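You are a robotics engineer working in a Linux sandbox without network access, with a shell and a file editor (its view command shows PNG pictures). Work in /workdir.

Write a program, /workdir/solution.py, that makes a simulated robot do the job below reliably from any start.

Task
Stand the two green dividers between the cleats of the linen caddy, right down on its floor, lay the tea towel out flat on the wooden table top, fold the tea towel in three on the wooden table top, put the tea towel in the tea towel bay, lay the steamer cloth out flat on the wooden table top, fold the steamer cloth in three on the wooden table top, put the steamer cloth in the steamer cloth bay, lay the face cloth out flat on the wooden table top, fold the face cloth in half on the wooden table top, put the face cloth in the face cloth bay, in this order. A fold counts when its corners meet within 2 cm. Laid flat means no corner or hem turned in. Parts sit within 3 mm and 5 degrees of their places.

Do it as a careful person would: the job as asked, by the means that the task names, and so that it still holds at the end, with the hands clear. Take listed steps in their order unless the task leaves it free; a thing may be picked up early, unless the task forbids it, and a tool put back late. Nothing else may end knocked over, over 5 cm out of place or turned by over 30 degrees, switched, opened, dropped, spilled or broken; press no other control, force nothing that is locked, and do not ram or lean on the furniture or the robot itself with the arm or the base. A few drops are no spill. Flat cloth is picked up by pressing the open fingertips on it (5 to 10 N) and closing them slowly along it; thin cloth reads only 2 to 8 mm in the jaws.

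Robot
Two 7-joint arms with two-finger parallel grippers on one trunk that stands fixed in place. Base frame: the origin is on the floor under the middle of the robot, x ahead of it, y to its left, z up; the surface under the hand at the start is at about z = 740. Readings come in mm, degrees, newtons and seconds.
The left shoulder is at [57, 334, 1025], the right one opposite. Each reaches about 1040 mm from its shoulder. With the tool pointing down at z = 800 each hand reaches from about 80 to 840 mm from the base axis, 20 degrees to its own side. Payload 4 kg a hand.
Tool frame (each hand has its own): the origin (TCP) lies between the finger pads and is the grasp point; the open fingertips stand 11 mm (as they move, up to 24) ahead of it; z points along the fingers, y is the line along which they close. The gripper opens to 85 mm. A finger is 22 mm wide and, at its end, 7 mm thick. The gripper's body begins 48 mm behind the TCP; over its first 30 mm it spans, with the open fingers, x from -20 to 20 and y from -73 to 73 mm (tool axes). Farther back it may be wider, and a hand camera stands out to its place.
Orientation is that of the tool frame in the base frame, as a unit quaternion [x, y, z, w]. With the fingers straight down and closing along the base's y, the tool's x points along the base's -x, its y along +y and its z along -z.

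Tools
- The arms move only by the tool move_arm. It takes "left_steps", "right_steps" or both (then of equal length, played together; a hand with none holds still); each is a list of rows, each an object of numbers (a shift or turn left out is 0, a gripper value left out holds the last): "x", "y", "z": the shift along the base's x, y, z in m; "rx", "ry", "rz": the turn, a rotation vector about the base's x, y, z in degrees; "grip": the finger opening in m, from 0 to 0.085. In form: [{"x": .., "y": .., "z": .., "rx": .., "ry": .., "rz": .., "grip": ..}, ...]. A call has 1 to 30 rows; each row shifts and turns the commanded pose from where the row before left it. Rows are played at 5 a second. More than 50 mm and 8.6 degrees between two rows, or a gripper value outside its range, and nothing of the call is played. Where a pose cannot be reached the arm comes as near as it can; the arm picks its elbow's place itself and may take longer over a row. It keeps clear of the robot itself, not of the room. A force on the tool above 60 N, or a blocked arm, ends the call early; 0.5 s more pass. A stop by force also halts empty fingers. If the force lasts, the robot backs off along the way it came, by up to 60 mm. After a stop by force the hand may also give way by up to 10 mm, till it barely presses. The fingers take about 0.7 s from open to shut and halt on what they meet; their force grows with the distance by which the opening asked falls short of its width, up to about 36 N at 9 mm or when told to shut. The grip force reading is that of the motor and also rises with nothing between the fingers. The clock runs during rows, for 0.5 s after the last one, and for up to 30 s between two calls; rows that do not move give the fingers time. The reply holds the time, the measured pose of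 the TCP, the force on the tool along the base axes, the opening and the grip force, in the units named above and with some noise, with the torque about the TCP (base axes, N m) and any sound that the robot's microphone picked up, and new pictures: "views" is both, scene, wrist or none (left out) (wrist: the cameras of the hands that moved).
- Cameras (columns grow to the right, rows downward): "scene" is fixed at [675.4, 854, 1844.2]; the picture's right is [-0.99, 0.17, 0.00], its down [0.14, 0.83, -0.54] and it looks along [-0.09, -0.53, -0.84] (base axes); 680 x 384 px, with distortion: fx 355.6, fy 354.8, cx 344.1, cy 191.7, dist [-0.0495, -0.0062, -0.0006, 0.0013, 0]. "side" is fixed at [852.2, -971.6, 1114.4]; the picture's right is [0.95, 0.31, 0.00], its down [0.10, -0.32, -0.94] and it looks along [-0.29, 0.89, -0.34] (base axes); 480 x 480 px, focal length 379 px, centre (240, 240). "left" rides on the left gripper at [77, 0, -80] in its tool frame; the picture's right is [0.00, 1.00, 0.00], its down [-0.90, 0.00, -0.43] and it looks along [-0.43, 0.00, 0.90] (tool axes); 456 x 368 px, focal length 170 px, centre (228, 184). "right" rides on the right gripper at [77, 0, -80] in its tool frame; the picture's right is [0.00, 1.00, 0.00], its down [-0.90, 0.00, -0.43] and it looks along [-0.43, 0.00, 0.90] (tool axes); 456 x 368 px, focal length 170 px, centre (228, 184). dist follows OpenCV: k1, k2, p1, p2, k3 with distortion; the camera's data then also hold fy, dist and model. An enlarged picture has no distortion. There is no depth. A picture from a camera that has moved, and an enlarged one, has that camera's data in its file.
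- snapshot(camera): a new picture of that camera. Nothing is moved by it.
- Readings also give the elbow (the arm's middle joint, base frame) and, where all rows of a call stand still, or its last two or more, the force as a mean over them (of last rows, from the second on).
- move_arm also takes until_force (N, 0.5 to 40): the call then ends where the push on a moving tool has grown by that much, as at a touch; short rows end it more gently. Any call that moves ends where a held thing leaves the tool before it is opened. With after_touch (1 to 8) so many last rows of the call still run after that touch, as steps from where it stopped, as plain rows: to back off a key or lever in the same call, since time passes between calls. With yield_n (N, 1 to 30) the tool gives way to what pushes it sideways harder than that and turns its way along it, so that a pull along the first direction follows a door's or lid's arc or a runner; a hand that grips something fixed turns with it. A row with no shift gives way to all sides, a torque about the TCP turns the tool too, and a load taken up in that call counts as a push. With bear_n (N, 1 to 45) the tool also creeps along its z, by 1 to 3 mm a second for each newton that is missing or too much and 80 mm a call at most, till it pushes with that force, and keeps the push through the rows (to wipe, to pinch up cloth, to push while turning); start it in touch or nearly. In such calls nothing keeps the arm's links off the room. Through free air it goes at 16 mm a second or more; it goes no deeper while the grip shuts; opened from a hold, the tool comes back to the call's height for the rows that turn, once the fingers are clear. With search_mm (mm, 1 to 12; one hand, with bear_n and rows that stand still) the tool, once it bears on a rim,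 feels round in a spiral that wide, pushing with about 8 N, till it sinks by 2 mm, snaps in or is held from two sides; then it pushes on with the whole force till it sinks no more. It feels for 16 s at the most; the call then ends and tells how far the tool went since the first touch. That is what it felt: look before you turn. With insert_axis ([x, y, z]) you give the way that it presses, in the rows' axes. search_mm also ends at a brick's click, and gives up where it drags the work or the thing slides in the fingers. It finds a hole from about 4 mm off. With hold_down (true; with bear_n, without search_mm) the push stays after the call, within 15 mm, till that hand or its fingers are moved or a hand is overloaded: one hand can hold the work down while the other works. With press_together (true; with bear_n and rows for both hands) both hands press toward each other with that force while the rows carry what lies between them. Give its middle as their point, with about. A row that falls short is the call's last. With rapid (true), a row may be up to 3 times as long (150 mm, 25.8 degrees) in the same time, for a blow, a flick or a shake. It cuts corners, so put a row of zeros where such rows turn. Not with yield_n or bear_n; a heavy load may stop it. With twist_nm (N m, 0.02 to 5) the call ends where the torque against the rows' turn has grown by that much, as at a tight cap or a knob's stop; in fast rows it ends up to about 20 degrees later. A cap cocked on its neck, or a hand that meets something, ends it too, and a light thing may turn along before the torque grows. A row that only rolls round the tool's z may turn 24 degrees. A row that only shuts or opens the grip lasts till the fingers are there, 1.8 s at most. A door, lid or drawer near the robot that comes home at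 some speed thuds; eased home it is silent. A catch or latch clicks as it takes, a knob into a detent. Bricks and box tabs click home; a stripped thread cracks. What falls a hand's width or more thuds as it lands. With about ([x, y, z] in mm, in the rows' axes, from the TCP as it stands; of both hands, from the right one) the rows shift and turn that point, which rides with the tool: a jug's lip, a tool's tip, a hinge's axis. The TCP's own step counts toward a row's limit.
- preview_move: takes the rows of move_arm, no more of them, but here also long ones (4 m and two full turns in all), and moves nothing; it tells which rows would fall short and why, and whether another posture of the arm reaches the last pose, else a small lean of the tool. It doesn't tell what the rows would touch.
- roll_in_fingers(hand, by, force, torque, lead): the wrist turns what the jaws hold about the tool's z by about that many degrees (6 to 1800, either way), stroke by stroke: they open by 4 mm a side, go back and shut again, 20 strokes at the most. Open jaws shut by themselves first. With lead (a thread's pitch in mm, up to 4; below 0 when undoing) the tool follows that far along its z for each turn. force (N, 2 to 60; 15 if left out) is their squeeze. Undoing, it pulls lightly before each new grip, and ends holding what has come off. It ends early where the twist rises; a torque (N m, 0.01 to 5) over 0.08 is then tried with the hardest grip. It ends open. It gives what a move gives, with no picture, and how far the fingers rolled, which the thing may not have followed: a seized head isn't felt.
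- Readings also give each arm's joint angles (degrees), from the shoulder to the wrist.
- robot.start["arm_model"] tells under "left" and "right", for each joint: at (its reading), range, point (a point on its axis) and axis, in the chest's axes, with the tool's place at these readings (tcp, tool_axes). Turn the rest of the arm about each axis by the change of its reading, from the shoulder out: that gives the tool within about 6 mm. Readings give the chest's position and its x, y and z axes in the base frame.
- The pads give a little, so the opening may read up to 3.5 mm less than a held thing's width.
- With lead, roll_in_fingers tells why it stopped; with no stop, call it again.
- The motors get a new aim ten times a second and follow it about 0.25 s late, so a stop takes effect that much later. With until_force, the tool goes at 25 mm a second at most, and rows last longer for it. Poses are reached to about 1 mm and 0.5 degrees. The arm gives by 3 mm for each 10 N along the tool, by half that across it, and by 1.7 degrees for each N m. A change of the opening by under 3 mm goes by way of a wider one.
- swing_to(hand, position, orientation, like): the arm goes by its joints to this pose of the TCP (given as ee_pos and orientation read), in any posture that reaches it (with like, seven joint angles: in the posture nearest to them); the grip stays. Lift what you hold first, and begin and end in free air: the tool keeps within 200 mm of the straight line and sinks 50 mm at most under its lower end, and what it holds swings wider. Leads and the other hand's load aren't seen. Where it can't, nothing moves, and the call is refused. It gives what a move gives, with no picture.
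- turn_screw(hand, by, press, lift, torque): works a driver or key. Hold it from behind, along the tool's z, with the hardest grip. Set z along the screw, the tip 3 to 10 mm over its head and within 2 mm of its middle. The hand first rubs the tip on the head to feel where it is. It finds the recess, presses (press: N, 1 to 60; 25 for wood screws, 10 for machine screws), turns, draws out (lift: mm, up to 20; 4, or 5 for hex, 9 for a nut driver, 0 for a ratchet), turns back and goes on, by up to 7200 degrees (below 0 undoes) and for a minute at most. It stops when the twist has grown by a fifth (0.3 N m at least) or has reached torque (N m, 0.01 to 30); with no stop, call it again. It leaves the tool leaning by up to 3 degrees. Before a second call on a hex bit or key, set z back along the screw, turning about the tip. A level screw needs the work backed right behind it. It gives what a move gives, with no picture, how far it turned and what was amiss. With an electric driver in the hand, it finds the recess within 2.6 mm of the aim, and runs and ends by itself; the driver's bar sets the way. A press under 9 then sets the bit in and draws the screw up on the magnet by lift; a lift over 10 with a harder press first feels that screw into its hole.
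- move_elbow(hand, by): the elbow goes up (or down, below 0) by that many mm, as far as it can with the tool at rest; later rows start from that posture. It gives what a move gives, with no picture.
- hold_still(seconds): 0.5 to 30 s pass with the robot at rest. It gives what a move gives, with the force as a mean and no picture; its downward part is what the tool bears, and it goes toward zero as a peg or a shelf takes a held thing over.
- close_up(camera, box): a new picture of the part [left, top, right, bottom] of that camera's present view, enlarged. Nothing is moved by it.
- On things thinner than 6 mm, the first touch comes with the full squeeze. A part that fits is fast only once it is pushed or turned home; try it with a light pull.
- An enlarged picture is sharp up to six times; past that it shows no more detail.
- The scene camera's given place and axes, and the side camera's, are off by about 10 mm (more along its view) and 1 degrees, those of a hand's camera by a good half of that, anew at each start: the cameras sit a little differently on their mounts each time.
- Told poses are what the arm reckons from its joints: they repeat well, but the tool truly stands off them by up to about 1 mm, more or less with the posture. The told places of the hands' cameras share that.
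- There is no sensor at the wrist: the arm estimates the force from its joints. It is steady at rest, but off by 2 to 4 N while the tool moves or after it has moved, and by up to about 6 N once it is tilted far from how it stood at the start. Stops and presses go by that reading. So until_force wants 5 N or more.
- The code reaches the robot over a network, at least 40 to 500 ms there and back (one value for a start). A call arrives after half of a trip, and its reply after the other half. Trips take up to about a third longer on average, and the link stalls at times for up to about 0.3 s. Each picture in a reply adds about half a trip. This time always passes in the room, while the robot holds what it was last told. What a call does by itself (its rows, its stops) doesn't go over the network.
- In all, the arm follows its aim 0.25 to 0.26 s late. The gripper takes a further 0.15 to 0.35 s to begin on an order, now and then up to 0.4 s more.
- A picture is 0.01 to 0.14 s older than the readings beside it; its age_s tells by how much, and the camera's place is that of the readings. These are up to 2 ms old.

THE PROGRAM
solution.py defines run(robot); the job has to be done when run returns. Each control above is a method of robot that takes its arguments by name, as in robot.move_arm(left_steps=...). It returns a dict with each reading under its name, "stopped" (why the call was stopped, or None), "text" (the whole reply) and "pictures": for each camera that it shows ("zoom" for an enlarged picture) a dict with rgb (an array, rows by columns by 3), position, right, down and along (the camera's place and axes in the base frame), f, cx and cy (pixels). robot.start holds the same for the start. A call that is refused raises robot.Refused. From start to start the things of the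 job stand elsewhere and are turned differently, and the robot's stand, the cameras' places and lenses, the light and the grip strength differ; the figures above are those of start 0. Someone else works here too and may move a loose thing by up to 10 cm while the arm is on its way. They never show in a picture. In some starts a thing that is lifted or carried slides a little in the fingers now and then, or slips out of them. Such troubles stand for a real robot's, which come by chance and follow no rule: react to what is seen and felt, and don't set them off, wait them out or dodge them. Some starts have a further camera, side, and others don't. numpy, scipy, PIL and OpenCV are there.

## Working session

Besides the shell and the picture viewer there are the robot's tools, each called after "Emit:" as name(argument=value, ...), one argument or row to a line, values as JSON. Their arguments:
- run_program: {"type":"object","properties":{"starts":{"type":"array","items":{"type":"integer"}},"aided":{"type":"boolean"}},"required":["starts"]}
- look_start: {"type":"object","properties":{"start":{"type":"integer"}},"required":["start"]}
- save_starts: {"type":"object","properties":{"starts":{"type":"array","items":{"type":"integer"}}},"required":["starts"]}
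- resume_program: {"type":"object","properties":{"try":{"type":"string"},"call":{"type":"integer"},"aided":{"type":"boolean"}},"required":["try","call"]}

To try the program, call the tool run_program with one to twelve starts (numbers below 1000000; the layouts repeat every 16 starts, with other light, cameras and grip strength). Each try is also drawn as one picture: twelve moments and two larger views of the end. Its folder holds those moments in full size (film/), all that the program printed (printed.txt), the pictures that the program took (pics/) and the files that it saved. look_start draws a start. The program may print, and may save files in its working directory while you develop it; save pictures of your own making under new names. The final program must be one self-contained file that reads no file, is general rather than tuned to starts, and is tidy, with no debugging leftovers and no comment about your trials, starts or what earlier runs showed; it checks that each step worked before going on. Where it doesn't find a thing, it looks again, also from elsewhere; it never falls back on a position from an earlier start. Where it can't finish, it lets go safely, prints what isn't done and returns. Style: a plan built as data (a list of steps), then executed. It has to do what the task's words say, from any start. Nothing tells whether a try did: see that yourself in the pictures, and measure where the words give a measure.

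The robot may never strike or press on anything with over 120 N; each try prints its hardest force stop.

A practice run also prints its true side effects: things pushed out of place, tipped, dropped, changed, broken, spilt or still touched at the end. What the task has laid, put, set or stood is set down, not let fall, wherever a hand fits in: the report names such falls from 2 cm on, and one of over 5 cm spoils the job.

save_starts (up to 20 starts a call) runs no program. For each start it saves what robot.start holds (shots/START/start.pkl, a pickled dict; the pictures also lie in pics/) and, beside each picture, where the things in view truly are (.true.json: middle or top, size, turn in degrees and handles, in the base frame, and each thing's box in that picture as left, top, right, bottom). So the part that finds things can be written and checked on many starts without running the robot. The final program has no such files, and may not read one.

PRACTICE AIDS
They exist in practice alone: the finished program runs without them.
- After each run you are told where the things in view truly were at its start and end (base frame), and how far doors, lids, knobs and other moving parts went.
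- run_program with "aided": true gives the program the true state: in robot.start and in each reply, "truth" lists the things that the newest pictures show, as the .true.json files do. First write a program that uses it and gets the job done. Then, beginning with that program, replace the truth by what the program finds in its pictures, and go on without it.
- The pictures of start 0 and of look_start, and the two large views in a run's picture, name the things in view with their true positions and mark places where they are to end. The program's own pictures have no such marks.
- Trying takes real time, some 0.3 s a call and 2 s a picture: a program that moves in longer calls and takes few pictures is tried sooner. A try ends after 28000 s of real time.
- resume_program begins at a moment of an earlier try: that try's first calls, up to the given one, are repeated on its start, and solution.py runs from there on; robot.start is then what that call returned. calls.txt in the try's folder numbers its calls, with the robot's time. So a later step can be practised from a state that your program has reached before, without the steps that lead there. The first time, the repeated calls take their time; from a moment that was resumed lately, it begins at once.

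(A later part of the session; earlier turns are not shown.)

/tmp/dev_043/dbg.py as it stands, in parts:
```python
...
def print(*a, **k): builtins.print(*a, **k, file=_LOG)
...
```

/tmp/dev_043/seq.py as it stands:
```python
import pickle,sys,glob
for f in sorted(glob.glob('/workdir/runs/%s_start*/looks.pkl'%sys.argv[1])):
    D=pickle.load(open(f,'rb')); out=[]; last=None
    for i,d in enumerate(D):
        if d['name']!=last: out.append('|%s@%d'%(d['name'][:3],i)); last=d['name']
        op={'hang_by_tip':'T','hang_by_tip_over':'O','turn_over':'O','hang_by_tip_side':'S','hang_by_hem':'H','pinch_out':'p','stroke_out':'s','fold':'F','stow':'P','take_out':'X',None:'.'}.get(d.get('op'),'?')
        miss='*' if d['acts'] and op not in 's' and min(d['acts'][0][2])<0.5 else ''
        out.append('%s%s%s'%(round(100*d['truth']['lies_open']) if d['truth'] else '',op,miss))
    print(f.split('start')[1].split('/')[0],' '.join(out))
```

```bash
cd /workdir; cat dev/p5_shape.py dev/p3_bench.py
```

```text
# ---------------------------------------------------------------- seeing cloth

# bay: where its bay lies along the caddy; bite: the opening of the fingers that raises a ridge in a corner.
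Cloth = namedtuple("Cloth", "name colour length width thickness layers bay bay_width bite")
TEA_TOWEL = Cloth("tea towel", BLUE, 380.0, 250.0, 2.0, 3, -150.0, 165.0, 38.0)
STEAMER_CLOTH = Cloth("steamer cloth", GREY, 250.0, 250.0, 2.0, 3, 3.5, 118.0, 38.0)
FACE_CLOTH = Cloth("face cloth", PINK, 240.0, 240.0, 5.0, 2, 153.5, 158.0, 46.0)
CLOTHS = (TEA_TOWEL, STEAMER_CLOTH, FACE_CLOTH)

Tip = namedtuple("Tip", "index xy inward angle")


def fabric(plan, cloth):
    """The cells of a plan that show this cloth; the tea towel's white checks are told by the blue beside them."""
    blue = morph(plan.classes == BLUE, cv2.MORPH_OPEN, 1.5 / plan.cell)
    checks = morph(blue, cv2.MORPH_DILATE, 9 / plan.cell) & np.isin(plan.classes, (BLUE, GREY))
    mask = checks if cloth.colour == BLUE else (plan.classes == cloth.colour) & ~checks
    return morph(morph(mask, cv2.MORPH_CLOSE, 1.5 / plan.cell), cv2.MORPH_OPEN, 1 / plan.cell)


class Shape:
    """The outline of a cloth seen from above, as points a millimetre apart that run counterclockwise."""

    def __init__(self, plan, mask):
        self.plan = plan
        contour = max(cv2.findContours(np.uint8(mask), cv2.RETR_EXTERNAL, cv2.CHAIN_APPROX_NONE)[0], key=len)
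        self.mask = cv2.fillPoly(np.zeros(mask.shape, np.uint8), [contour], 1) > 0
        self.area = self.mask.sum() * plan.cell ** 2
        self.centre = plan.places(self.mask).mean(0)
        ring = gaussian_filter1d(plan.xy(contour[:, 0]), 1.0, axis=0, mode="wrap")
        ring = np.vstack([ring, ring[:1]])
        run = np.r_[0, np.cumsum(np.linalg.norm(np.diff(ring, axis=0), axis=1))]
        self.outline = np.transpose([np.interp(np.arange(0, run[-1], 1.0), run, ring[:, k]) for k in (0, 1)])

    def stretch_of(self, first, last):
        return self.outline[np.arange(first, last + 1) % len(self.outline)]

    @cached_property
    def tips(self):
        """The outward bends of the outline."""
        ahead, behind = (np.roll(self.outline, shift, 0) - self.outline for shift in (-14, 14))
        bend = np.degrees(np.arctan2(behind[:, 1] * ahead[:, 0] - behind[:, 0] * ahead[:, 1], (behind * ahead).sum(1))) % 360
        tips = []
        for k in np.flatnonzero((bend < 150) & (bend == minimum_filter1d(bend, 25, mode="wrap"))):
            sides = [self.stretch_of(k + 5, k + 20), self.stretch_of(k - 20, k - 5)[::-1]]
            ways = [unit(side[8:].mean(0) - side[:8].mean(0)) for side in sides]
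            angle = (heading(ways[1]) - heading(ways[0])) % 360
            tips.append(Tip(k, self.outline[k], bearing(heading(ways[0]) + angle / 2), angle))
        return tips

    @cached_property
    def frame(self):
        """The four corners, counterclockwise, at which straight lines along the outline's sides meet."""
        corners = cv2.boxPoints(cv2.minAreaRect(np.float32(self.outline))).astype(float)
        corners = corners[np.argsort([heading(corner - self.centre) for corner in corners])]
        for reach in (25, 8):
            lines = []
            for start, end in zip(corners, np.roll(corners, -1, 0)):
                way = unit(end - start)
                along, aside = ((self.outline - start) @ np.transpose([way, across(way)])).T
                side = self.outline[(np.abs(aside) < reach) & (along > 12) & (along < length(end - start) - 12)]
                line = cv2.fitLine(np.float32(side), cv2.DIST_L1, 0, 0.01, 0.01).ravel() if len(side) > 30 else np.r_[way, start]
                lines.append(np.r_[across(line[:2]), -across(line[:2]) @ line[2:]])
            meetings = np.cross(np.roll(lines, 1, 0), lines)
            corners = meetings[:, :2] / meetings[:, 2:]
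        return corners

    @cached_property
    def sides(self):
        """The length of the frame from each corner to the next."""
        return np.linalg.norm(np.roll(self.frame, -1, 0) - self.frame, axis=1)

    def size_errors(self, long, short):
        """How much longer each side of the frame is than that of a rectangle of this size."""
        return min((self.sides - size for size in ((long, short) * 2, (short, long) * 2)), key=length)

    def nearest_point(self, xy):
        return self.outline[np.argmin(np.linalg.norm(self.outline - xy, axis=1))]

    def depth(self, xy):
        """How far inside the outline each place lies; below 0 outside."""
        inside, outside = (cv2.distanceTransform(np.uint8(mask), cv2.DIST_L2, 5) for mask in (self.mask, ~self.mask))
        cells = np.clip(np.int32(np.round(self.plan.cells(xy))), 0, np.array(self.mask.shape[::-1]) - 1)
        return (inside - outside)[cells[..., 1], cells[..., 0]] * self.plan.cell


def cloth_on_table(bench, plan, cloth):
    """The largest patch of this cloth in a plan, the caddy left out; None if there is none to speak of."""
    mask = next(blobs(fabric(plan, cloth) & ~plan.inside(bench.caddy.corners(3))), None)
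    return Shape(plan, mask) if mask is not None and mask.sum() * plan.cell ** 2 > 4000 else None


def overview(bench, place, height=470.0):
    bench.travel({"left": bench.camera_over("left", place + (45, 0), height), "right": bench.rest("right")})
    return Plan(bench.view("left"), bench.low + 4, bench.high - 4, bench.z, 2.0)


def find_cloth(bench, cloth):
    """Bring the left camera over a cloth and give its shape."""
    lookouts = [bench.caddy.point(p) for p in ((40, 560), (100, 760), (150, 330), (-100, 400))]
    place = bench.places.get(cloth, lookouts[0])
    for _ in range(8):
        shape = cloth_on_table(bench, overview(bench, place), cloth)
        if shape is None and not lookouts:
            break
        if shape is None:
            place = lookouts.pop(0)
            continue
        low, high = np.maximum(shape.outline.min(0) - 45, bench.low + 4), np.minimum(shape.outline.max(0) + 45, bench.high - 4)
        if length((low + high) / 2 - place) < 75:
            view = bench.view("left", np.insert(Box((low + high) / 2, 0.0, high - low).corners(), 2, bench.z, 1))
            shape = cloth_on_table(bench, Plan(view, low, high, bench.z + cloth.thickness, 0.8), cloth)
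            if shape:
                bench.places[cloth] = shape.centre
                return shape
        place = (low + high) / 2
    raise Trouble("the %s is not to be found on the table" % cloth.name)


def bay_of(bench, cloth):
    return Box(bench.caddy.point((cloth.bay, 0)), bench.caddy.angle, (cloth.bay_width, DIVIDER_TOP[0] + 2))


def cloth_in_bay(bench, cloth):
    """Bring the right camera over a cloth's bay and give the shape of what shows of the cloth there, if any."""
    bay = bay_of(bench, cloth)
    bench.travel({"left": bench.rest("left"), "right": bench.camera_over("right", bay.point((0, 35)), 340, bay.angle + 90, 12)})
    frame, z = bay.corners(45), bench.z + CADDY_FLOOR + cloth.layers * cloth.thickness
    plan = Plan(bench.view("right", np.insert(frame, 2, z, 1)), frame.min(0), frame.max(0), z, 0.8)
    mask = max(itertools.islice(blobs(fabric(plan, cloth)), 4), key=lambda mask: (mask & plan.inside(bay.corners())).sum(), default=None)
    return Shape(plan, mask) if mask is not None and mask.sum() * plan.cell ** 2 > 6000 else None


def has_moved(bench, cloth, shape, hand, rise):
    """Whether the camera of a hand that hovers over a cloth sees it elsewhere; rise is how high the cloth may stand."""
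    view = bench.view(hand)
    plan = Plan(view, np.maximum(view.eye[:2] - 190, bench.low + 6), np.minimum(view.eye[:2] + 190, bench.high - 6), shape.plan.z, 2.0)
    wrong = 0
    for mask, sign in ((plan.classes == WOOD, 1), (fabric(plan, cloth) & ~plan.inside(bench.caddy.corners(60)), -1)):
        places = plan.places(mask)
        leeway = 8 + rise * np.linalg.norm(places - view.eye[:2], axis=1) / (view.eye[2] - bench.z - rise)
        wrong += (sign * shape.depth(places) > leeway).sum() * plan.cell ** 2
    return wrong > 500


# ---------------------------------------------------------------- the table and the caddy

CADDY_SIZE, CADDY_FLOOR, CADDY_RIM, CLEAT_HEIGHT = (481.0, 316.0), 6.0, 45.0, 33.0
DIVIDER_TOP, DIVIDER_HEIGHT = np.array([298.0, 12.0]), 43.0
SLOTS = {"far": 68.5, "near": -61.5}
Marks = namedtuple("Marks", "colour height patches")
LABELS = Marks(GREY, CADDY_FLOOR, [(np.array([along, 0.0]), np.array([32.0, 150.0])) for along in (-149.3, 3.6, 153.1)])
SEATED_DIVIDERS = Marks(GREEN, CADDY_FLOOR + DIVIDER_HEIGHT, [(np.array([along, 0.0]), DIVIDER_TOP[::-1]) for along in SLOTS.values()])
ROOM = ((130.0, -620.0), (1100.0, 1020.0))
COUNTER_CORNER = (40.0, 265.0)
CAMERA = (77.0, 0.0, -80.0)


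def find_table(plans):
    """The near right and far left corners of the wooden top in plans of equal extent."""
    wood = np.sum([p.classes == WOOD for p in plans], 0) > 0.5 * np.sum([p.seen for p in plans], 0)
    top = next(blobs(morph(wood, cv2.MORPH_OPEN, 4)), None)
    if top is None or top.sum() * plans[0].cell ** 2 < 1e5:
        raise Trouble("no wooden table top in view")
    rows, columns = (np.flatnonzero(top.sum(axis) * plans[0].cell > 70) for axis in (1, 0))
    return plans[0].xy((columns[0], rows[0])), plans[0].xy((columns[-1], rows[-1]))


def find_caddy(view, z, marks):
    """The caddy, placed by the white labels on its floor or by the dividers in it; None if they do not show."""
    plan = Plan(view, *ROOM, z + marks.height, 3.0)
    marked = np.float32(plan.classes == marks.colour)
    ground = np.float32(plan.classes == PINE if marks is LABELS else plan.seen & (plan.classes != marks.colour))
    best = (0.0, None)
    for angle in range(-18, 19, 2):
        inner, border = np.zeros((2, 151, 151), np.float32)
        for middle, size in marks.patches:
            patch = Box(turned(middle, angle), angle, size)
            for stencil, margin in ((inner, 0), (border, 15)):
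                cv2.fillPoly(stencil, [np.int32(patch.corners(margin)[:, ::-1] / plan.cell + 75.5)], 1)
        border -= inner
        score = cv2.filter2D(marked, -1, inner / inner.sum()) * cv2.filter2D(ground, -1, border / border.sum())
        _, peak, _, cell = cv2.minMaxLoc(score)
        if peak > best[0]:
            best = (peak, Box(plan.xy(cell), angle, CADDY_SIZE))
    if best[0] < (0.25 if marks is LABELS else 0.45):
        return None
    plan = Plan(view, best[1].centre - 240, best[1].centre + 240, z + marks.height, 0.8)
    if marks is LABELS:
        caddy, shares = plan.fit(plan.rgb[..., 2], best[1], marks.patches, (7, 4, 3))
        return caddy if shares.mean() > 0.55 else None
    return plan.fit(plan.classes == GREEN, best[1], marks.patches, (14, 12))[0]


class Bench:
    """Knows the table and the caddy, and takes the hands and their cameras about over them."""

    def __init__(self, robot):
        self.robot = robot
        self.arms = Arms(robot)
        self.mount = {hand: np.zeros(6) for hand in HANDS}
        self.z = 740.0
        self.low, self.high = np.array(ROOM)
        self.caddy = None
        self.last_lay, self.history = {}, {}
        self.places, self.folds, self.seated = {}, {}, set()
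        self.misses, self.doubted = [], np.zeros(2)

    def stances(self, hand, tips, yaw, grip=None, level=False):
        """The poses with the fingertips here, the most upright first; level keeps both tips equally high."""
        axis = at(across(bearing(yaw if level else self.arms.azimuth(hand, tips))), 0)
        for lean in sorted(range(-32, 33 if tips[2] < self.z + 60 else 57, 4), key=abs):
            rot = Rotation.from_rotvec(-lean * axis, degrees=True) * tool(yaw)
            pose = Pose(tips + 11 * abs(math.sin(math.radians(lean))) * UP - TIP * rot.apply(UP), rot, grip)
            if self.arms.slack(hand, pose) > 0 and self.clear(pose):
                yield pose

    def stance(self, hand, tips, yaw, grip=None, level=False):
        return next(self.stances(hand, tips, yaw, grip, level), None)

    def within_reach(self, hand, pose):
        """The pose itself, or one that leans enough to put the fingertips in the same place."""
        return pose if self.arms.slack(hand, pose) > -8 else self.stance(hand, tips_of(pose), yaw_of(pose), pose.grip) or pose

    def clear(self, pose):
        """Whether the hand's body stays off the table and off the counter at the table's near left corner."""
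        (x, y, z), radius = balls(pose)[2:].T, HAND_BALLS[2:, 3]
        at_counter = (x - radius < self.low[0] + COUNTER_CORNER[0]) & (y + radius > self.high[1] - COUNTER_CORNER[1])
        return not np.any(at_counter & (z - radius < self.z + 260) | (z - radius < self.z + 15))

    def on_table(self, xy, margin):
        """Whether a place is on the table and this far from the caddy."""
        return bool(np.all((self.low + 4 < xy) & (xy < self.high - 4))) and not self.caddy.holds(xy, margin)

    def approach(self, hand, goal, height):
        """Waypoints from where the hand is, not lower than this height on the way, to the goal."""
        start = self.arms.aim[hand]
        height = min(height, max(start.pos[2], goal.pos[2]) + length((goal.pos - start.pos)[:2]) / 2)
        first = self.within_reach(hand, raised(start, max(height - start.pos[2], 0)))
        last = self.within_reach(hand, raised(goal, max(height - goal.pos[2], 0), goal.grip))
        twists = [wrap(yaw_of(p) - self.arms.azimuth(hand, p.pos)) for p in (start, goal)]
        middle = between(first, last, 0.5)
        if abs(twists[0] - twists[1]) > 140 or self.arms.slack(hand, middle) < 0:
            tips = tips_of(middle)
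            middle = self.stance(hand, tips, self.arms.azimuth(hand, tips) + np.mean(twists)) or middle
        return [start, first, middle._replace(grip=goal.grip), last, goal]

    def travel(self, goals, height=120.0):
        """Take hands through free air to these poses, together or in turn so that they keep apart."""
        routes = {hand: self.approach(hand, goal, self.z + height) for hand, goal in goals.items()}
        for order in ([list(goals)], [[h] for h in goals], [[h] for h in reversed(goals)]):
            now, gaps = dict(self.arms.aim), []
            for group in order:
                gaps.append(self.arms.path_gap({h: routes[h] if h in group else [now[h]] * 5 for h in HANDS}))
                now.update({h: goals[h] for h in group})
            if min(gaps) > min(0.0, self.arms.gap(self.arms.aim) - 1):
                for group in order:
                    self.arms.go({hand: routes[hand][1:] for hand in group})
                return
        if all(length(self.arms.aim[h].pos - self.rest(h).pos) < 10 for h in HANDS):
            raise Trouble("the hands would meet")
        self.arms.go({hand: self.approach(hand, self.rest(hand), self.z + height)[1:] for hand in HANDS})
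        self.travel(goals, height)

    def rest(self, hand):
        """A pose in which the hand is out of the other's way."""
        side = self.caddy.centre[1] + (-20 if hand == "right" else 680)
        return Pose(np.array([self.caddy.centre[0] - 40, side, self.z + 230]), tool(0, 10))

    def camera_over(self, hand, xy, height, yaw=0.0, pitch=5.0):
        """A pose with the hand's camera this high over a place, or as near to it as the arm reaches."""
        outward = bearing(self.arms.azimuth(hand, xy))
        for nudge, lean in itertools.product((0, -40, 40, -80, 80, -140, 140, -220, -320, -450), (0, 7, -7, 14, 21, 28)):
            rot = Rotation.from_rotvec(-lean * at(across(outward), 0), degrees=True) * tool(yaw, pitch)
            pose = Pose(at(xy + nudge * outward, self.z + height) - rot.apply(CAMERA), rot, 85.0)
            if self.arms.slack(hand, pose) > 0 and self.clear(pose):
                return pose
        raise Trouble("no place to look from")

    def view(self, hand, around=None):
        """A new picture of the hand's camera, enlarged to these points if any are given."""
        if around is None:
            return View(self.robot.snapshot(camera=hand)["pictures"][hand], self.mount[hand], self.arms.opening(hand))
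        pose = self.arms.measured(hand)
        slopes = (around - pose.pos - pose.rot.apply(CAMERA)) @ pose.rot.apply([(0, 1, 0), (-0.9, 0, -0.43), (-0.43, 0, 0.9)]).T
        pixels = slopes[:, :2] / slopes[:, 2:] * 170 + (228, 184)
        half = min(max(np.ptp(pixels, axis=0) / (456, 368)) / 2 + 0.02, 0.5) * np.array([456, 368])
        middle = np.clip((pixels.min(0) + pixels.max(0)) / 2, half, (456, 368) - half)
        box = [round(v) for v in (*(middle - half), *(middle + half))]
        return View(self.robot.close_up(camera=hand, box=box)["pictures"]["zoom"], self.mount[hand])

    def survey(self):
        """Find the table and the caddy, and true each hand camera on pictures from several sides."""
        starts = {"left": (520, 400), "right": (520, -250)}
        for hand in HANDS:
            self.arms.swing(hand, Pose(at(starts[hand], self.z + 390), tool(0, 18)))
        views = {hand: [self.view(hand)] for hand in HANDS}
        self.low, self.high = find_table([Plan(views[h][0], *ROOM, self.z, 4.0) for h in HANDS])
        self.caddy = find_caddy(views["right"][0], self.z, LABELS)
        if self.caddy is None:
            self.search_caddy(LABELS)
        centres = {"left": self.caddy.centre + (20, 640), "right": self.caddy.centre}
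        for offset, height, yaw, pitch in (((20, 60), 330, 75, 15), ((-90, 0), 300, 0, 25), ((70, -60), 310, -75, 15)):
            self.travel({hand: self.camera_over(hand, centres[hand] + offset, height, yaw, pitch) for hand in HANDS})
            for hand in HANDS:
                views[hand].append(self.view(hand))
        self.feel_table(Plan(views["left"][2], self.low, self.high, self.z, 4.0))
        floor = self.caddy.corners(20)
        areas = {"left": ((self.low[0], floor[:, 1].max()), self.high, self.z, (WOOD,)),
                 "right": (floor.min(0), floor.max(0), self.z + CADDY_FLOOR, (PINE, GREY))}
        for hand in HANDS:
            self.mount[hand] = camera_mount([v.picture for v in views[hand]], *areas[hand])
        self.low, self.high = find_table([Plan(View(v.picture, self.mount[h]), *ROOM, self.z, 4.0) for h in HANDS for v in views[h]])

    def feel_table(self, plan):
        """Touch a bare spot of the table to learn its height."""
        room = cv2.distanceTransform(np.pad(np.uint8(plan.classes == WOOD), 1), cv2.DIST_L2, 3)[1:-1, 1:-1] * plan.cell
        spots = plan.places(room > min(70, 0.8 * room.max()))
        spot = spots[np.argmin(np.linalg.norm(spots - self.arms.aim["left"].pos[:2], axis=1))]
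        above = self.stance("left", at(spot, self.z + 22), yaw_of(self.arms.aim["left"]), 0.0)
        self.travel({"left": above})
        if self.arms.move({"left": raised(above, -50)}, 25, until_force=7):
            raise Trouble("the table is not where it seemed")
        self.z = tips_of(self.arms.measured("left"))[2]
        self.arms.go({"left": raised(above, 150)})

    def search_caddy(self, marks):
        """Look for the caddy with the right hand, from more than one place if need be; gives the view that shows it."""
        first = self.caddy.centre if self.caddy else np.array([560.0, -200.0])
        for offset, height, yaw in (((0, 0), 340, 90), ((0, 0), 450, 0), ((0, 120), 480, 0), ((0, -120), 480, 0)):
            self.travel({"right": self.camera_over("right", first + offset, height, yaw, 8)})
            view = self.view("right")
            caddy = find_caddy(view, self.z, marks)
            if caddy:
                self.caddy = caddy
                return view
        raise Trouble("the caddy is not to be found")

    def free_hands(self):
        """Set down whatever is still held, and lift the hands."""
        for hand in HANDS:
            now = self.arms.aim[hand]
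            if self.arms.holds(hand):
                self.arms.move({hand: raised(now, self.z - tips_of(now)[2])}, 25, until_force=8)
                self.arms.move({hand: Pose(grip=30.0)})
            now = self.arms.aim[hand]
            if tips_of(now)[2] < self.z + 60:
                self.arms.move({hand: self.within_reach(hand, raised(now, 70))}, 120)
```

```bash
cd /workdir; cat dev/p2_view.py; cat dev/r2.py dev/v2.py dev/rs.py; python3 dev/seq.py 043
```

```text
# ---------------------------------------------------------------- pictures

HAND_OUTLINE = [(0.0, 0.66), (0.42, 0.66), (0.28, 0.42), (0.26, 0.12), (0.56, 0.12), (0.92, 0.42), (1.6, 0.62), (1.6, 1.3), (0.0, 1.3)]

WOOD, PINE, GREEN, BLUE, PINK, GREY = range(6)
COLOURS = np.array([(0.29, -0.24, 0.0), (0.13, -0.42, 0.10), (-0.33, -0.30, -0.08),
                    (-0.28, 0.25, 0.0), (0.38, 0.09, 0.08), (0.01, -0.01, 0.14)], np.float32)


def disc(radius):
    return cv2.getStructuringElement(cv2.MORPH_ELLIPSE, (2 * round(radius) + 1,) * 2)


def morph(mask, operation, radius):
    return cv2.morphologyEx(mask.astype(np.uint8), operation, disc(radius)) > 0


def blobs(mask):
    """The connected parts of a mask, largest first."""
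    _, labels, stats, _ = cv2.connectedComponentsWithStats(mask.astype(np.uint8))
    return (labels == 1 + k for k in np.argsort(-stats[1:, cv2.CC_STAT_AREA]))


def nearest(values, centres):
    return np.argmin([((values - centre) ** 2).sum(-1) for centre in centres], 0)


class Box(namedtuple("Box", "centre angle size")):
    """A rectangle on the table; its first size runs along the heading angle."""

    def point(self, local):
        along = bearing(self.angle)
        return self.centre + np.asarray(local, float) @ [along, across(along)]

    def local(self, xy):
        along = bearing(self.angle)
        return (xy - self.centre) @ np.transpose([along, across(along)])

    def holds(self, xy, margin=0.0):
        return np.all(np.abs(self.local(xy)) < np.array(self.size) / 2 + margin, axis=-1)

    def corners(self, margin=0.0):
        return self.point(np.array([(-1, -1), (1, -1), (1, 1), (-1, 1)]) * (np.array(self.size) / 2 + margin))


class View:
    """One picture with the geometry of its hand camera; mount is the correction of the camera's told place."""

    def __init__(self, picture, mount, opening=85.0):
        self.picture, self.opening = picture, opening
        told = Rotation.from_matrix(np.transpose([picture[k] for k in ("right", "down", "along")]))
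        self.axes = (told * Rotation.from_rotvec(mount[3:], degrees=True)).as_matrix()
        self.eye = picture["position"] + told.apply(mount[:3])
        self.focal = picture["f"]
        self.centre = np.array([picture["cx"], picture["cy"]]) - 0.5

    def pixels(self, points):
        local = (np.asarray(points, float) - self.eye) @ self.axes
        return local[..., :2] / np.maximum(local[..., 2:], 1.0) * self.focal + self.centre

    def on_level(self, pixels, z):
        slopes = (np.asarray(pixels, float) - self.centre) / self.focal
        rays = np.concatenate([slopes, np.ones_like(slopes[..., :1])], -1) @ self.axes.T
        return (self.eye + rays * (z - self.eye[2]) / rays[..., 2:])[..., :2]

    def clear_part(self):
        """The pixels that the hand's own fingers do not cover."""
        clear = np.ones(self.picture["rgb"].shape[:2], np.uint8)
        outline = np.array(HAND_OUTLINE if self.opening > 80 else [(0.0, 0.08), (0.56, 0.08), *HAND_OUTLINE[5:]])
        for side in (1, -1):
            cv2.fillPoly(clear, [np.int32(outline * (side, 1) * self.focal + self.centre)], 0)
        return cv2.erode(clear, disc(1), borderValue=0)


class Plan:
    """A view redrawn as a map of one level: rows run along x, columns along y."""

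    def __init__(self, view, low, high, z, cell=1.0):
        self.view, self.low, self.z, self.cell = view, np.array(low, float), z, cell
        xs, ys = (np.arange(a, b, cell) for a, b in zip(low, high))
        grid = np.stack(np.broadcast_arrays(xs[:, None], ys[None, :], z), -1)
        where = view.pixels(grid).astype(np.float32)
        self.rgb = cv2.remap(view.picture["rgb"], where, None, cv2.INTER_CUBIC)
        self.seen = cv2.remap(view.clear_part(), where, None, cv2.INTER_NEAREST) > 0

    def xy(self, cells):
        """Base-frame places of (column, row) cells."""
        return self.low + np.asarray(cells, float)[..., ::-1] * self.cell

    def cells(self, xy):
        return ((np.asarray(xy, float) - self.low) / self.cell)[..., ::-1]

    def places(self, mask):
        return self.xy(np.argwhere(mask)[:, ::-1])

    def inside(self, polygon):
        return cv2.fillPoly(np.zeros(self.seen.shape, np.uint8), [np.int32(np.round(self.cells(polygon)))], 1) > 0

    def sample(self, image, xy):
        return cv2.remap(image.astype(np.float32), self.cells(xy).astype(np.float32), None, cv2.INTER_LINEAR)

    @cached_property
    def classes(self):
        """The nearest of COLOURS for each cell, -1 where unseen; the colours adapt to the light of this picture."""
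        logs = np.log(cv2.GaussianBlur(self.rgb.astype(np.float32), (0, 0), 0.8) + 4)
        colour = np.stack([logs[..., 0] - logs[..., 1], logs[..., 2] - logs[..., 1], 0.25 * (logs.mean(-1) - 4.6)], -1)
        sample, centres = colour[self.seen][::17], COLOURS.copy()
        for _ in range(3):
            labels = nearest(sample, centres)
            for k in range(len(centres)):
                if (labels == k).sum() * self.cell ** 2 > 300:
                    centres[k] = COLOURS[k] + np.clip(np.median(sample[labels == k], 0) - COLOURS[k], -0.09, 0.09)
        return np.where(self.seen, nearest(colour, centres), -1)

    def fit(self, image, box, patches, reaches):
        """Shift and turn a box until its patches (middle, size) frame bright parts of the image; also tells the share of each side that fits."""
        points, normals = [], []
        for (middle, size), axis, side in itertools.product(patches, (0, 1), (-1, 1)):
            normal = side * np.eye(2)[axis]
            for share in np.linspace(-0.35, 0.35, 9):
                points.append(middle + (normal / 2 + share * np.eye(2)[1 - axis]) * size)
                normals.append(normal)
        points, normals = np.array(points), np.array(normals)
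        terms = np.c_[normals, np.radians(points[:, 0] * normals[:, 1] - points[:, 1] * normals[:, 0]), np.abs(normals)]
        for reach in reaches:
            steps = np.arange(-reach, reach + 0.1, 0.5)
            profiles = self.sample(cv2.GaussianBlur(image.astype(np.float32), (0, 0), 1.0), box.point(points[:, None] + steps[:, None] * normals[:, None]))
            fall = -np.gradient(profiles, axis=1)
            weights = np.maximum(fall - 0.6 * fall.max(1, keepdims=True), 0) + 1e-9
            offsets = weights @ steps / weights.sum(1)
            result = least_squares(lambda change: terms @ change - offsets, np.zeros(5), loss="soft_l1", f_scale=0.5)
            box = box._replace(centre=box.point(result.x[:2]), angle=box.angle + result.x[2])
        fits = (np.abs(result.fun) < 1.2) & (fall.max(1) > 0.25 * np.median(fall.max(1))) & (np.abs(result.x[3:]).max() < 4.5)
        return box, fits.reshape(len(patches), 4, -1).mean((0, 2))

    def grain(self):
        grey = np.log(self.rgb.astype(np.float32).sum(-1) + 30)
        return cv2.GaussianBlur(grey, (0, 0), 1.0) - cv2.GaussianBlur(grey, (0, 0), 5.0)


def grain_matches(one, other, surface, search):
    """Places in two plans of equal extent at which the same patch of wood grain shows."""
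    half = 20
    grains = [p.grain() for p in (one, other)]
    bare = [cv2.erode(np.uint8(morph(np.isin(p.classes, surface), cv2.MORPH_CLOSE, 2)), np.ones((2 * half + 15,) * 2), borderValue=0) for p in (one, other)]
    room = half + search
    pairs = []
    for r, c in itertools.product(*(range(room, n - room, half) for n in one.seen.shape)):
        if bare[0][r, c] and bare[1][r, c]:
            fit = cv2.matchTemplate(grains[1][r - room:r + room, c - room:c + room], grains[0][r - half:r + half, c - half:c + half], cv2.TM_CCOEFF_NORMED)
            _, best, _, (u, v) = cv2.minMaxLoc(fit)
            if best > 0.5 and 0 < u < 2 * search and 0 < v < 2 * search:
                peak = [(a - b) / (2 * (a + b - 2 * best) - 1e-9) for a, b in (fit[v, [u - 1, u + 1]], fit[[v - 1, v + 1], u])]
                pairs.append([(c, r), (c + u - search + peak[0], r + v - search + peak[1])])
    return one.xy(np.reshape(pairs, (-1, 2, 2)) - 0.5)


def camera_mount(pictures, low, high, z, surface):
    """The correction of a hand camera's place that makes the table look the same in all these pictures."""
    mount = np.zeros(6)
    for search in (22, 4):
        plans = [Plan(View(p, mount), low, high, z, 1.3) for p in pictures]
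        links = []
        for pair in itertools.combinations(range(len(plans)), 2):
            places = grain_matches(plans[pair[0]], plans[pair[1]], surface, search)
            links.append([(k, plans[k].view.pixels(np.insert(places[:, side], 2, z, 1))) for side, k in enumerate(pair)])

        def misfit(trial):
            views = [View(p, trial) for p in pictures]
            gaps = [views[i].on_level(a, z) - views[j].on_level(b, z) for (i, a), (j, b) in links]
            return np.r_[np.concatenate(gaps).ravel(), trial / (6, 6, 6, 0.7, 0.7, 0.7)]

        for scale in (5.0, 1.0):
            mount = least_squares(misfit, mount, loss="cauchy", f_scale=scale, x_scale=(6, 6, 6, 1, 1, 1)).x
    if (np.abs(misfit(mount)) < 1).sum() < 120:
        raise Trouble("too little of the table shows to true the hand camera on it")
    return mount

import traceback
DATA = []; T_END = 1150; STATE = dict(step='', variant=None)
def truth_line(robot, name):
    if name not in robot.truth: return ''
    t = robot.truth[name][0]; c = np.array(t['own_corners'])
    return '%s open %.2f top %d sides %s' % (c.astype(int).tolist(), t['lies_open'], t['top_z'], [round(length(c[k] - c[k - 1])) for k in range(4)])
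def record(bench, cloth, s, hand):
    DATA.append(dict(name=cloth.name, pic=s.plan.view.picture, mount=bench.mount[hand], truth=bench.robot.truth.get(cloth.name, [None])[0], low=s.plan.low, high=s.plan.low + np.array(s.mask.shape) * 0.8, z=s.plan.z - cloth.thickness,
                     table=(bench.low, bench.high), caddy=tuple(bench.caddy), lay=bench.last_lay.get(cloth) and tuple(bench.last_lay[cloth]), n=bench.robot.n, acts=[], step=STATE['step'], variant=STATE['variant'], bay=hand == 'right'))
    STATE['variant'] = None
    pickle.dump(DATA, open('looks.pkl', 'wb'))
    print('LOOK', len(DATA) - 1, STATE['step'], cloth.name, 'area %.2f' % (s.area / cloth.length / cloth.width), 'sides', np.round(s.sides), 'fault', round(turned_in(s)[0][0]), truth_line(bench.robot, cloth.name))
class Enough(BaseException): pass
_find = find_cloth
def find_cloth(bench, cloth):
    if bench.robot.clock > T_END: raise Enough()
    s = _find(bench, cloth); record(bench, cloth, s, 'left'); return s
_inbay = cloth_in_bay
def cloth_in_bay(bench, cloth):
    s = _inbay(bench, cloth)
    if s: record(bench, cloth, s, 'right')
    return s
_stroke = Grip.stroke
_take = Grip.take
def take(self, *a):
    _take(self, *a); print('NOTE grip', [(self.arms.opening(h), round(self.arms.state[h + '_finger_force'])) for h in self.fingers])
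Grip.take = take
def stroke(self, openings, height, force, *more):
    kind = 'take' if openings[0] > 0 else 'out' if self.bite.tilt < 0 else 'unpinch'
    print('STROKE', kind, [(h, np.round(f.hold.xy).tolist(), round(f.yaw), round(math.degrees(math.acos(min(1, -self.touches[h].pose.rot.apply(UP)[2]))))) for h, f in self.fingers.items()], 'turn', round(self.route[-1].turn), 'end', np.round(self.route[-1].xy), 'cost', round(self.cost))
    _stroke(self, openings, height, force, *more)
    if kind == 'unpinch': return
    if DATA: DATA[-1]['acts'].append(([(h, f.place, f.inward) for h, f in self.fingers.items()], self.bite.opening, [self.arms.opening(h) for h in self.fingers])); DATA[-1]['bite'] = tuple(self.bite) + (CORNER_DEPTH,); DATA[-1].setdefault('op', STATE.get('op')); pickle.dump(DATA, open('looks.pkl', 'wb'))
    print('OPEN', STATE.get('op'), [self.arms.opening(h) for h in self.fingers], STATE.get('pinch', ''))
Grip.stroke = stroke
def tagged(name):
    f = globals()[name]
    def g(*a, **k):
        STATE['op'] = name + ('_side' if 'shunned' in k else ''); return f(*a, **k)
    g.__name__ = name; globals()[name] = g
for _n in 'hang_by_tip hang_by_hem stroke_out pinch_out take_out turn_over'.split(): tagged(_n)
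_stretch = Grip.stretch
def stretch(self, station, most):
    a = self.span(); s = _stretch(self, station, most); print('SPAN', round(a), round(s)); return s
Grip.stretch = stretch
K = int(os.getcwd().split('start')[-1]) if 'start' in os.getcwd() else 0
def logged(step):
    def action(bench, *a):
        STATE['step'] = STATE['op'] = step.action.__name__
        try: step.action(bench, *a)
        except Trouble as e: print('TROUBLE', type(e).__name__, round(bench.robot.clock), step.words, e); STATE['trail'] = STATE.get('trail', '') + '!'; raise
        print('DONE', round(bench.robot.clock), step.words); STATE['trail'] = STATE.get('trail', '') + dict(survey='s', seat_divider='d', lay_flat='L', fold='F', stow='P')[step.action.__name__]
    return step._replace(action=action)
PLAN = [logged(s) for s in PLAN]
_run = run
def run(robot):
    try: _run(Spy(robot))
    except Enough: pass
    except Exception as e:
        print(traceback.format_exc()); say('FAIL', repr(e)[:200])
    say(STATE.get('trail'))
T_END = 1150
_r = K % 3
CLOTHS = CLOTHS[_r:] + CLOTHS[:_r]
PLAN = PLAN[:3] + PLAN[3 + 3 * _r:] + PLAN[3:3 + 3 * _r]
def resumed(robot, run, look):
    k = int(run.split('/')[1])
    class R:
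        def __getattr__(s, n): return getattr(robot, n)
    r = R(); st = pickle.load(open('/workdir/shots/%d/start.pkl' % (k % 16), 'rb'))
    r.start = dict({a: st[a] for a in ('arm_model', 'chest position')}, **robot.start)
    spy = Spy(r); b = Bench(spy)
    D = pickle.load(open('/workdir/runs/%s_start%s/looks.pkl' % tuple(run.split('/')), 'rb')); d = D[look]
    b.mount['left'] = [e for e in D if not e['bay']][0]['mount']
    if any(e['bay'] for e in D): b.mount['right'] = [e for e in D if e['bay']][0]['mount']
    (b.low, b.high), b.caddy, b.z = d['table'], Box(*d['caddy']), d['z']
    cloth = [c for c in CLOTHS if c.name == d['name']][0]
    b.places[cloth] = (d['low'] + d['high']) / 2
    return b, cloth
def guarded(f):
    def run(robot):
        try: f(robot)
        except Enough: pass
        except Exception as e: print(traceback.format_exc()); say('FAIL', repr(e)[:200])
    return run
50 |fac@0 34T 46T* 46T* 46T* 47T 49T 49T 60T 49T 45T 51S 70T 84H 94H 100p 100s 100s 100. 100F 53. 53P 47. 47X 36T 44T 49H 50H 49H 52H 52H 51H 54H 47H 49H 52S 52T
58 |fac@0 38T |ste@1 21T 57H 77H 93s 94p 94s 95. 95F 33. 33P 35P 36P 40. 40X 27T 26T 38T 37T 40T 46H 63H 86H 95. 95F 35. 35P 35P 37P
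62 |fac@0 38T 47H 90T 54H 33T 49S 48T 55H 100. 100F 53. 53P 52. |tea@13 24T 38H* 39T 42H 47T 44H 78H 67H 54H 94p 94H* 94H 95. 95F 34. 34P 35P 36P 39. 39X 25T 37T 44T 59H 96. 96F 33. 33P 35.
64 |fac@0 34T |ste@1 32T 68H 92s 92O 80H 96p 99. 99F 36. 36P 35. |fac@12 48T 49T 51T* 52T 49T 54T 57T 50H 30T* 32T 43S 58T 79T 77H 24T 40S 47T 46H 62H
65 |fac@0 37T 32T 41T 84H 99H 99. 99F 52. 52P 52. |tea@10 25T 46T 43H 62H 82H 97p 97H 100H* 98H 98H 94p 95p 96. 96F 35. 35P 37. |ste@27 25T 73H* 74H 98p 98s 98. 98F 36. 36P 36. 36X 25T 38T 30T 31T 51H 53H
67 |fac@0 38T |ste@1 25T 46T 58H 50H 61H 97. 97F 35. 35P 36. |fac@11 42T* 42T 49T 45T 53T 41T 40T 56T 53S 46T 54H 95H 100. 100F 52. 52P 51. |tea@28 24T 45H* 47T 50T 39T 37S 43T 49T 60T 54T
68 |fac@0 38T 46T 53H 93s 96s 94T 75H* 76H* 75H 100. 100F 52. 52P 51. |tea@14 25T 30T 38T 50H 66T 35H 46H* 48T 42S 43H 71H 93p 94p 94s 94. 94F 34. 34P 33. |ste@33 22T 63T 65H 96p 96p 94s 95O
69 |fac@0 39T |tea@1 26T 40H 40H 37T 34S 45H 94H 98. 98F 36. 36P 33. |ste@13 29T 44T 90H 41H 50H 96. 96F 38. 38H 60H 58H 62H 97. 97F 33. 33P 35P 37. 37X 24T 33T 41T 34T
71 |tea@0 26T |fac@1 38T 47T 56T 28T 63H 95s 97s 93T 49T 35T 34S 31T 36T 41T 72H* 73T* 73H 84H 100p 100s 99. 99F 50. 50H 52H 52H 56H 58H 60H 100. 100F 52. 52P 52. |tea@35 53T 45H 64H 56H 84H
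72 |fac@0 36T |tea@1 25T 37H 53T 35T 32S 39T 59T 60T 68H 63T 50H 63S 39T 39H 48T 47T 47S 57T 60H 74T 52H 63H 61S 42T 27T 36S 24H 43H 59T 37H 36T 45S
75 |fac@0 36T |tea@1 24T 35T 41T 47T 47T 56T 69T 38T 41S 35T 44H 58H 54H 95p 96s 96p 95s 96p* 97p 97s 97. 97F 34. 34P 34P 34. |ste@27 25T 46T 45H 68H 92s 93O 81H* 81H 99. 99F 34. 34P 33P 32P 32P 32. |fac@43 41T
77 |fac@0 37H 38T* 40T 59T 62T 44T 46S 54T 43T 56S 53T 48T 53S 45H 57H 63H 65H 100. 100F 51. 51P 47. 47X 40H 48H 50H 53H 56H 55H* 55H 27T 53T 31T 51S 29S 50T 50T* 50T
```

```bash
cd /workdir; for s in 50 62 64 65 67 69 71 77; do echo "== $s"; grep -n -B4 "could not be carried" runs/043_start$s/log.txt | grep -E "OPEN|NOTE|TROUBLE|SPAN" | cut -c1-150; done; cat dev/dbg.py
```

```text
== 50
208:TROUBLE Undone 384 lay the face cloth out flat the cloth could not be carried: it slipped or was out of reach
282:TROUBLE Undone 508 lay the face cloth out flat the cloth could not be carried: it slipped or was out of reach
== 62
130:TROUBLE Undone 248 lay the face cloth out flat the cloth could not be carried: it slipped or was out of reach
== 64
253:TROUBLE Undone 525 lay the face cloth out flat the cloth could not be carried: it slipped or was out of reach
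377:TROUBLE Undone 769 lay the face cloth out flat the cloth could not be carried: it slipped or was out of reach
485:TROUBLE Undone 969 lay the face cloth out flat the cloth could not be carried: it slipped or was out of reach
== 65
133:TROUBLE Undone 247 lay the face cloth out flat the cloth could not be carried: it slipped or was out of reach
638:TROUBLE Undone 1051 lay the steamer cloth out flat the cloth could not be carried: it slipped or was out of reach
== 67
143:TROUBLE Undone 279 lay the steamer cloth out flat the cloth could not be carried: it slipped or was out of reach
368:TROUBLE Undone 651 lay the face cloth out flat the cloth could not be carried: it slipped or was out of reach
== 69
307:TROUBLE Undone 619 lay the steamer cloth out flat the cloth could not be carried: it slipped or was out of reach
== 71
124:TROUBLE Undone 244 lay the face cloth out flat the cloth could not be carried: it slipped or was out of reach
217:TROUBLE Undone 386 lay the face cloth out flat the cloth could not be carried: it slipped or was out of reach
== 77
126:TROUBLE Undone 229 lay the face cloth out flat the cloth could not be carried: it slipped or was out of reach
555:TROUBLE Undone 944 lay the face cloth out flat the cloth could not be carried: it slipped or was out of reach
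591:TROUBLE Undone 997 lay the face cloth out flat the cloth could not be carried: it slipped or was out of reach
628:TROUBLE Undone 1053 lay the face cloth out flat the cloth could not be carried: it slipped or was out of reach

# ---- development helpers
import time, pickle, json
import os, builtins
_LOG = open('log.txt', 'w', buffering=1)
def print(*a, **k): builtins.print(*a, **k, file=_LOG)
def say(*a): builtins.print(*a); print(*a)
class Spy:
    def __init__(s, robot, verbose=True):
        s._r = robot; s.start = robot.start; s.Refused = robot.Refused; s.truth = {}; s.n = 0; s.verbose = verbose; s.t0 = time.time(); s.clock = 0
        s._take(robot.start)
    def _take(s, r):
        seen = {}
        for t in r.get('truth', []) or []: seen.setdefault(t['name'], []).append(t)
        s.truth.update(seen)
        s.clock = r.get('clock', s.clock)
    def __getattr__(s, name):
        f = getattr(s._r, name)
        def call(**kw):
            s.n += 1
            r = f(**kw); s._take(r)
            if s.verbose and 'clock' in r:
                hands = [h for h in HANDS if h + '_steps' in kw or kw.get('hand') == h]
                o = {k: v for k, v in kw.items() if k in ('until_force', 'bear_n', 'rapid')}
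                n = max([len(kw.get(h + '_steps', [])) for h in HANDS])
                print('  #%d t=%.1f real=%.0f %s %d %s' % (s.n, r['clock'], time.time() - s.t0, name, n, o or ''), ' | '.join('%s %s F%s o%.1f/%.0f j%s' % (h[0].upper(), r[h + '_ee_pos'], r[h + '_force'], r[h + '_opening'], r[h + '_finger_force'], np.round(r[h + '_joint angles']).astype(int).tolist()) for h in hands))
                if r['stopped']: print('     STOP', r['stopped'][:110])
                for l in r['text'].split('\n'):
                    if 'reach' in l or 'sound' in l or 'clear' in l or 'heard' in l: print('     !', l[:200])
            return r
        return call
    def corners(s, name, show=True):
        t = s.truth[name][0]
        if show: print('  TRUTH', name, np.array(t['own_corners']).astype(int).tolist(), t['lies_open'], t['top_z'])
        return np.array(t['own_corners'])
    def zoom(s, cam, P, half):
        c = s.start['pictures'].get(cam) if 'pictures' in s.start else None
        if c is None or c.get('rgb') is None:
            if not hasattr(s, '_cams'): s._cams = {}
            if cam not in s._cams: s._cams[cam] = s.snapshot(camera=cam)['pictures'][cam]
            c = s._cams[cam]
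        d = np.array(P) - c['position']; z = d @ c['along']
        u = c['cx'] + c['f'] * (d @ c['right']) / z; v = c['cy'] + c['f'] * (d @ c['down']) / z
        H, W = c['rgb'].shape[:2]; hv = c['f'] * half / z; hu = hv * W / H
        box = [int(max(0, u - hu)), int(max(0, v - hv)), int(min(W, u + hu)), int(min(H, v + hv))]
        return s.close_up(camera=cam, box=box)
def V(*a): return np.array(a, float)
```

```bash
cd /workdir; cat > dev/slips.py <<'E'
import sys,glob,re
for d in sorted(glob.glob('/workdir/runs/%s_start*'%sys.argv[1])):
    L=open(d+'/log.txt').read().split('\n')
    for i,l in enumerate(L):
        if 'could not be carried' in l:
            j=max(k for k in range(i) if L[k].startswith('OPEN'))
            out=[]
            for m in L[j:i]:
                if m.startswith('  #'):
                    out.append('/'.join(re.findall(r' o([\d.]+)/',m))+'@'+'/'.join(re.findall(r'[LR] \[[-\d.]+, [-\d.]+, (\d+)',m)))
                elif 'STOP' in m or '!' in m: out.append(m.strip()[:70])
            lk=max(k for k in range(i) if L[k].startswith('LOOK'))
            print(d[-2:],L[lk].split()[1],L[lk].split()[3],L[j][5:50],' '.join(out[:6]))
E
python3 dev/slips.py 043
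```

```text
50 8 face hang_by_tip [6.1]  2.9@774 2.9@780 0.0@990 STOP stopped in row 10 (left hand): the held thing left the tool; the  0.0@989 0.0@776
50 8 face hang_by_tip [6.1]  2.9@774 2.9@780 0.0@990 STOP stopped in row 10 (left hand): the held thing left the tool; the  0.0@989 0.0@776
50 12 face hang_by_hem [2.5, 4.3]  2.5/4.3@775/774 2.2/4.3@975/978 2.2/4.3@975/976 0.0/4.3@772/772 0.0/4.3@811/817 STOP stopped in row 3 (left hand): the held thing left the tool; the c
50 12 face hang_by_hem [2.5, 4.3]  2.5/4.3@775/774 2.2/4.3@975/978 2.2/4.3@975/976 0.0/4.3@772/772 0.0/4.3@811/817 STOP stopped in row 3 (left hand): the held thing left the tool; the c
62 3 face hang_by_hem [8.3, 6.7]  2.6@771 2.6/8.0@776/774 0.0/8.0@943/943 STOP stopped in row 9 (left hand): the held thing left the tool; the c 0.0/8.0@942/940 0.0/8.0@775/779
62 3 face hang_by_hem [8.3, 6.7]  2.6@771 2.6/8.0@776/774 0.0/8.0@943/943 STOP stopped in row 9 (left hand): the held thing left the tool; the c 0.0/8.0@942/940 0.0/8.0@775/779
64 12 face hang_by_tip [2.4]  2.4@778 0.0@987 STOP stopped in row 10 (left hand): the held thing left the tool; the  0.0@984 0.0@776 21.9@846
64 12 face hang_by_tip [2.4]  2.4@778 0.0@987 STOP stopped in row 10 (left hand): the held thing left the tool; the  0.0@984 0.0@776 21.9@846
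64 19 face hang_by_hem [8.4, 5.7]  7.3/2.4@773/769 7.3@773 7.3/2.4@778/770 6.8/0.0@943/944 STOP stopped in row 7 (right hand): the held thing left the tool; the  6.8/0.0@943/943
64 19 face hang_by_hem [8.4, 5.7]  7.3/2.4@773/769 7.3@773 7.3/2.4@778/770 6.8/0.0@943/944 STOP stopped in row 7 (right hand): the held thing left the tool; the  6.8/0.0@943/943
64 25 face hang_by_hem [5.1, 6.5]  4.9/2.4@768/768 4.9/2.4@773/772 4.9/0.0@974/976 STOP stopped in row 11 (right hand): the held thing left the tool; the 4.9/0.0@975/976 4.9/0.0@780/775
64 25 face hang_by_hem [5.1, 6.5]  4.9/2.4@768/768 4.9/2.4@773/772 4.9/0.0@974/976 STOP stopped in row 11 (right hand): the held thing left the tool; the 4.9/0.0@975/976 4.9/0.0@780/775
65 3 face hang_by_hem [2.9, 6.8]  5.1@768 2.9/4.8@775/771 2.1/4.8@976/977 2.1/4.8@973/978 0.0/4.8@773/771 0.0/4.8@820/826
65 3 face hang_by_hem [2.9, 6.8]  5.1@768 2.9/4.8@775/771 2.1/4.8@976/977 2.1/4.8@973/978 0.0/4.8@773/771 0.0/4.8@820/826
65 39 steamer hang_by_tip [1.5]  0.8@766 0.8@773 0.0@1045 STOP stopped in row 14 (left hand): the held thing left the tool; the  0.0@1045 0.0@775
65 39 steamer hang_by_tip [1.5]  0.8@766 0.8@773 0.0@1045 STOP stopped in row 14 (left hand): the held thing left the tool; the  0.0@1045 0.0@775
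67 3 steamer hang_by_hem [2.0, 1.7]  1.4@766 1.4/2.0@772/770 0.3/2.0@991/991 0.3/2.0@990/991 0.7/2.0@775/775 21.8/22.1@846/845
67 3 steamer hang_by_hem [2.0, 1.7]  1.4@766 1.4/2.0@772/770 0.3/2.0@991/991 0.3/2.0@990/991 0.7/2.0@775/775 21.8/22.1@846/845
67 18 face hang_by_tip [5.4]  2.7@768 2.7@769 2.7@776 0.0@960 STOP stopped in row 9 (left hand): the held thing left the tool; the c 0.0@958
67 18 face hang_by_tip [5.4]  2.7@768 2.7@769 2.7@776 0.0@960 STOP stopped in row 9 (left hand): the held thing left the tool; the c 0.0@958
69 15 steamer hang_by_hem [2.2, 2.2]  1.4/2.2@765/765 0.7/2.2@772/771 0.4/2.2@990/993 0.4/2.2@992/992 0.4/2.2@776/775 22.3/22.0@846/844
69 15 steamer hang_by_hem [2.2, 2.2]  1.4/2.2@765/765 0.7/2.2@772/771 0.4/2.2@990/993 0.4/2.2@992/992 0.4/2.2@776/775 22.3/22.0@846/844
71 3 face hang_by_tip [3.6]  3.2@779 0.0@1056 STOP stopped in row 20 (left hand): the held thing left the tool; the  0.0@1055 0.0@775 21.9@846
71 3 face hang_by_tip [3.6]  3.2@779 0.0@1056 STOP stopped in row 20 (left hand): the held thing left the tool; the  0.0@1055 0.0@775 21.9@846
71 9 face hang_by_tip [7.7]  3.6@771 3.2@778 0.0@1056 STOP stopped in row 19 (left hand): the held thing left the tool; the  0.0@1057 0.0@776
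71 9 face hang_by_tip [7.7]  3.6@771 3.2@778 0.0@1056 STOP stopped in row 19 (left hand): the held thing left the tool; the  0.0@1057 0.0@776
77 3 face hang_by_tip [4.0]  3.2@770 3.2@776 0.0@919 STOP stopped in row 6 (left hand): the held thing left the tool; the c 0.0@915 0.0@775
77 3 face hang_by_tip [4.0]  3.2@770 3.2@776 0.0@919 STOP stopped in row 6 (left hand): the held thing left the tool; the c 0.0@915 0.0@775
77 29 face hang_by_hem [2.0, 6.8]  6.4/1.6@780/770 6.4/0.0@925/922 STOP stopped in row 6 (right hand): the held thing left the tool; the  6.4/0.0@921/925 6.4/0.0@783/775 22.4/22.0@845/845
77 29 face hang_by_hem [2.0, 6.8]  6.4/1.6@780/770 6.4/0.0@925/922 STOP stopped in row 6 (right hand): the held thing left the tool; the  6.4/0.0@921/925 6.4/0.0@783/775 22.4/22.0@845/845
77 31 face hang_by_tip [3.2]  2.4@768 2.4@773 0.0@1012 STOP stopped in row 10 (left hand): the held thing left the tool; the  0.0@1009 0.0@775
77 31 face hang_by_tip [3.2]  2.4@768 2.4@773 0.0@1012 STOP stopped in row 10 (left hand): the held thing left the tool; the  0.0@1009 0.0@775
77 33 face hang_by_tip_side [4.8]  2.4@773 2.4@778 0.0@1055 STOP stopped in row 16 (left hand): the held thing left the tool; the  0.0@1055 0.0@777
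77 33 face hang_by_tip_side [4.8]  2.4@773 2.4@778 0.0@1055 STOP stopped in row 16 (left hand): the held thing left the tool; the  0.0@1055 0.0@777
```

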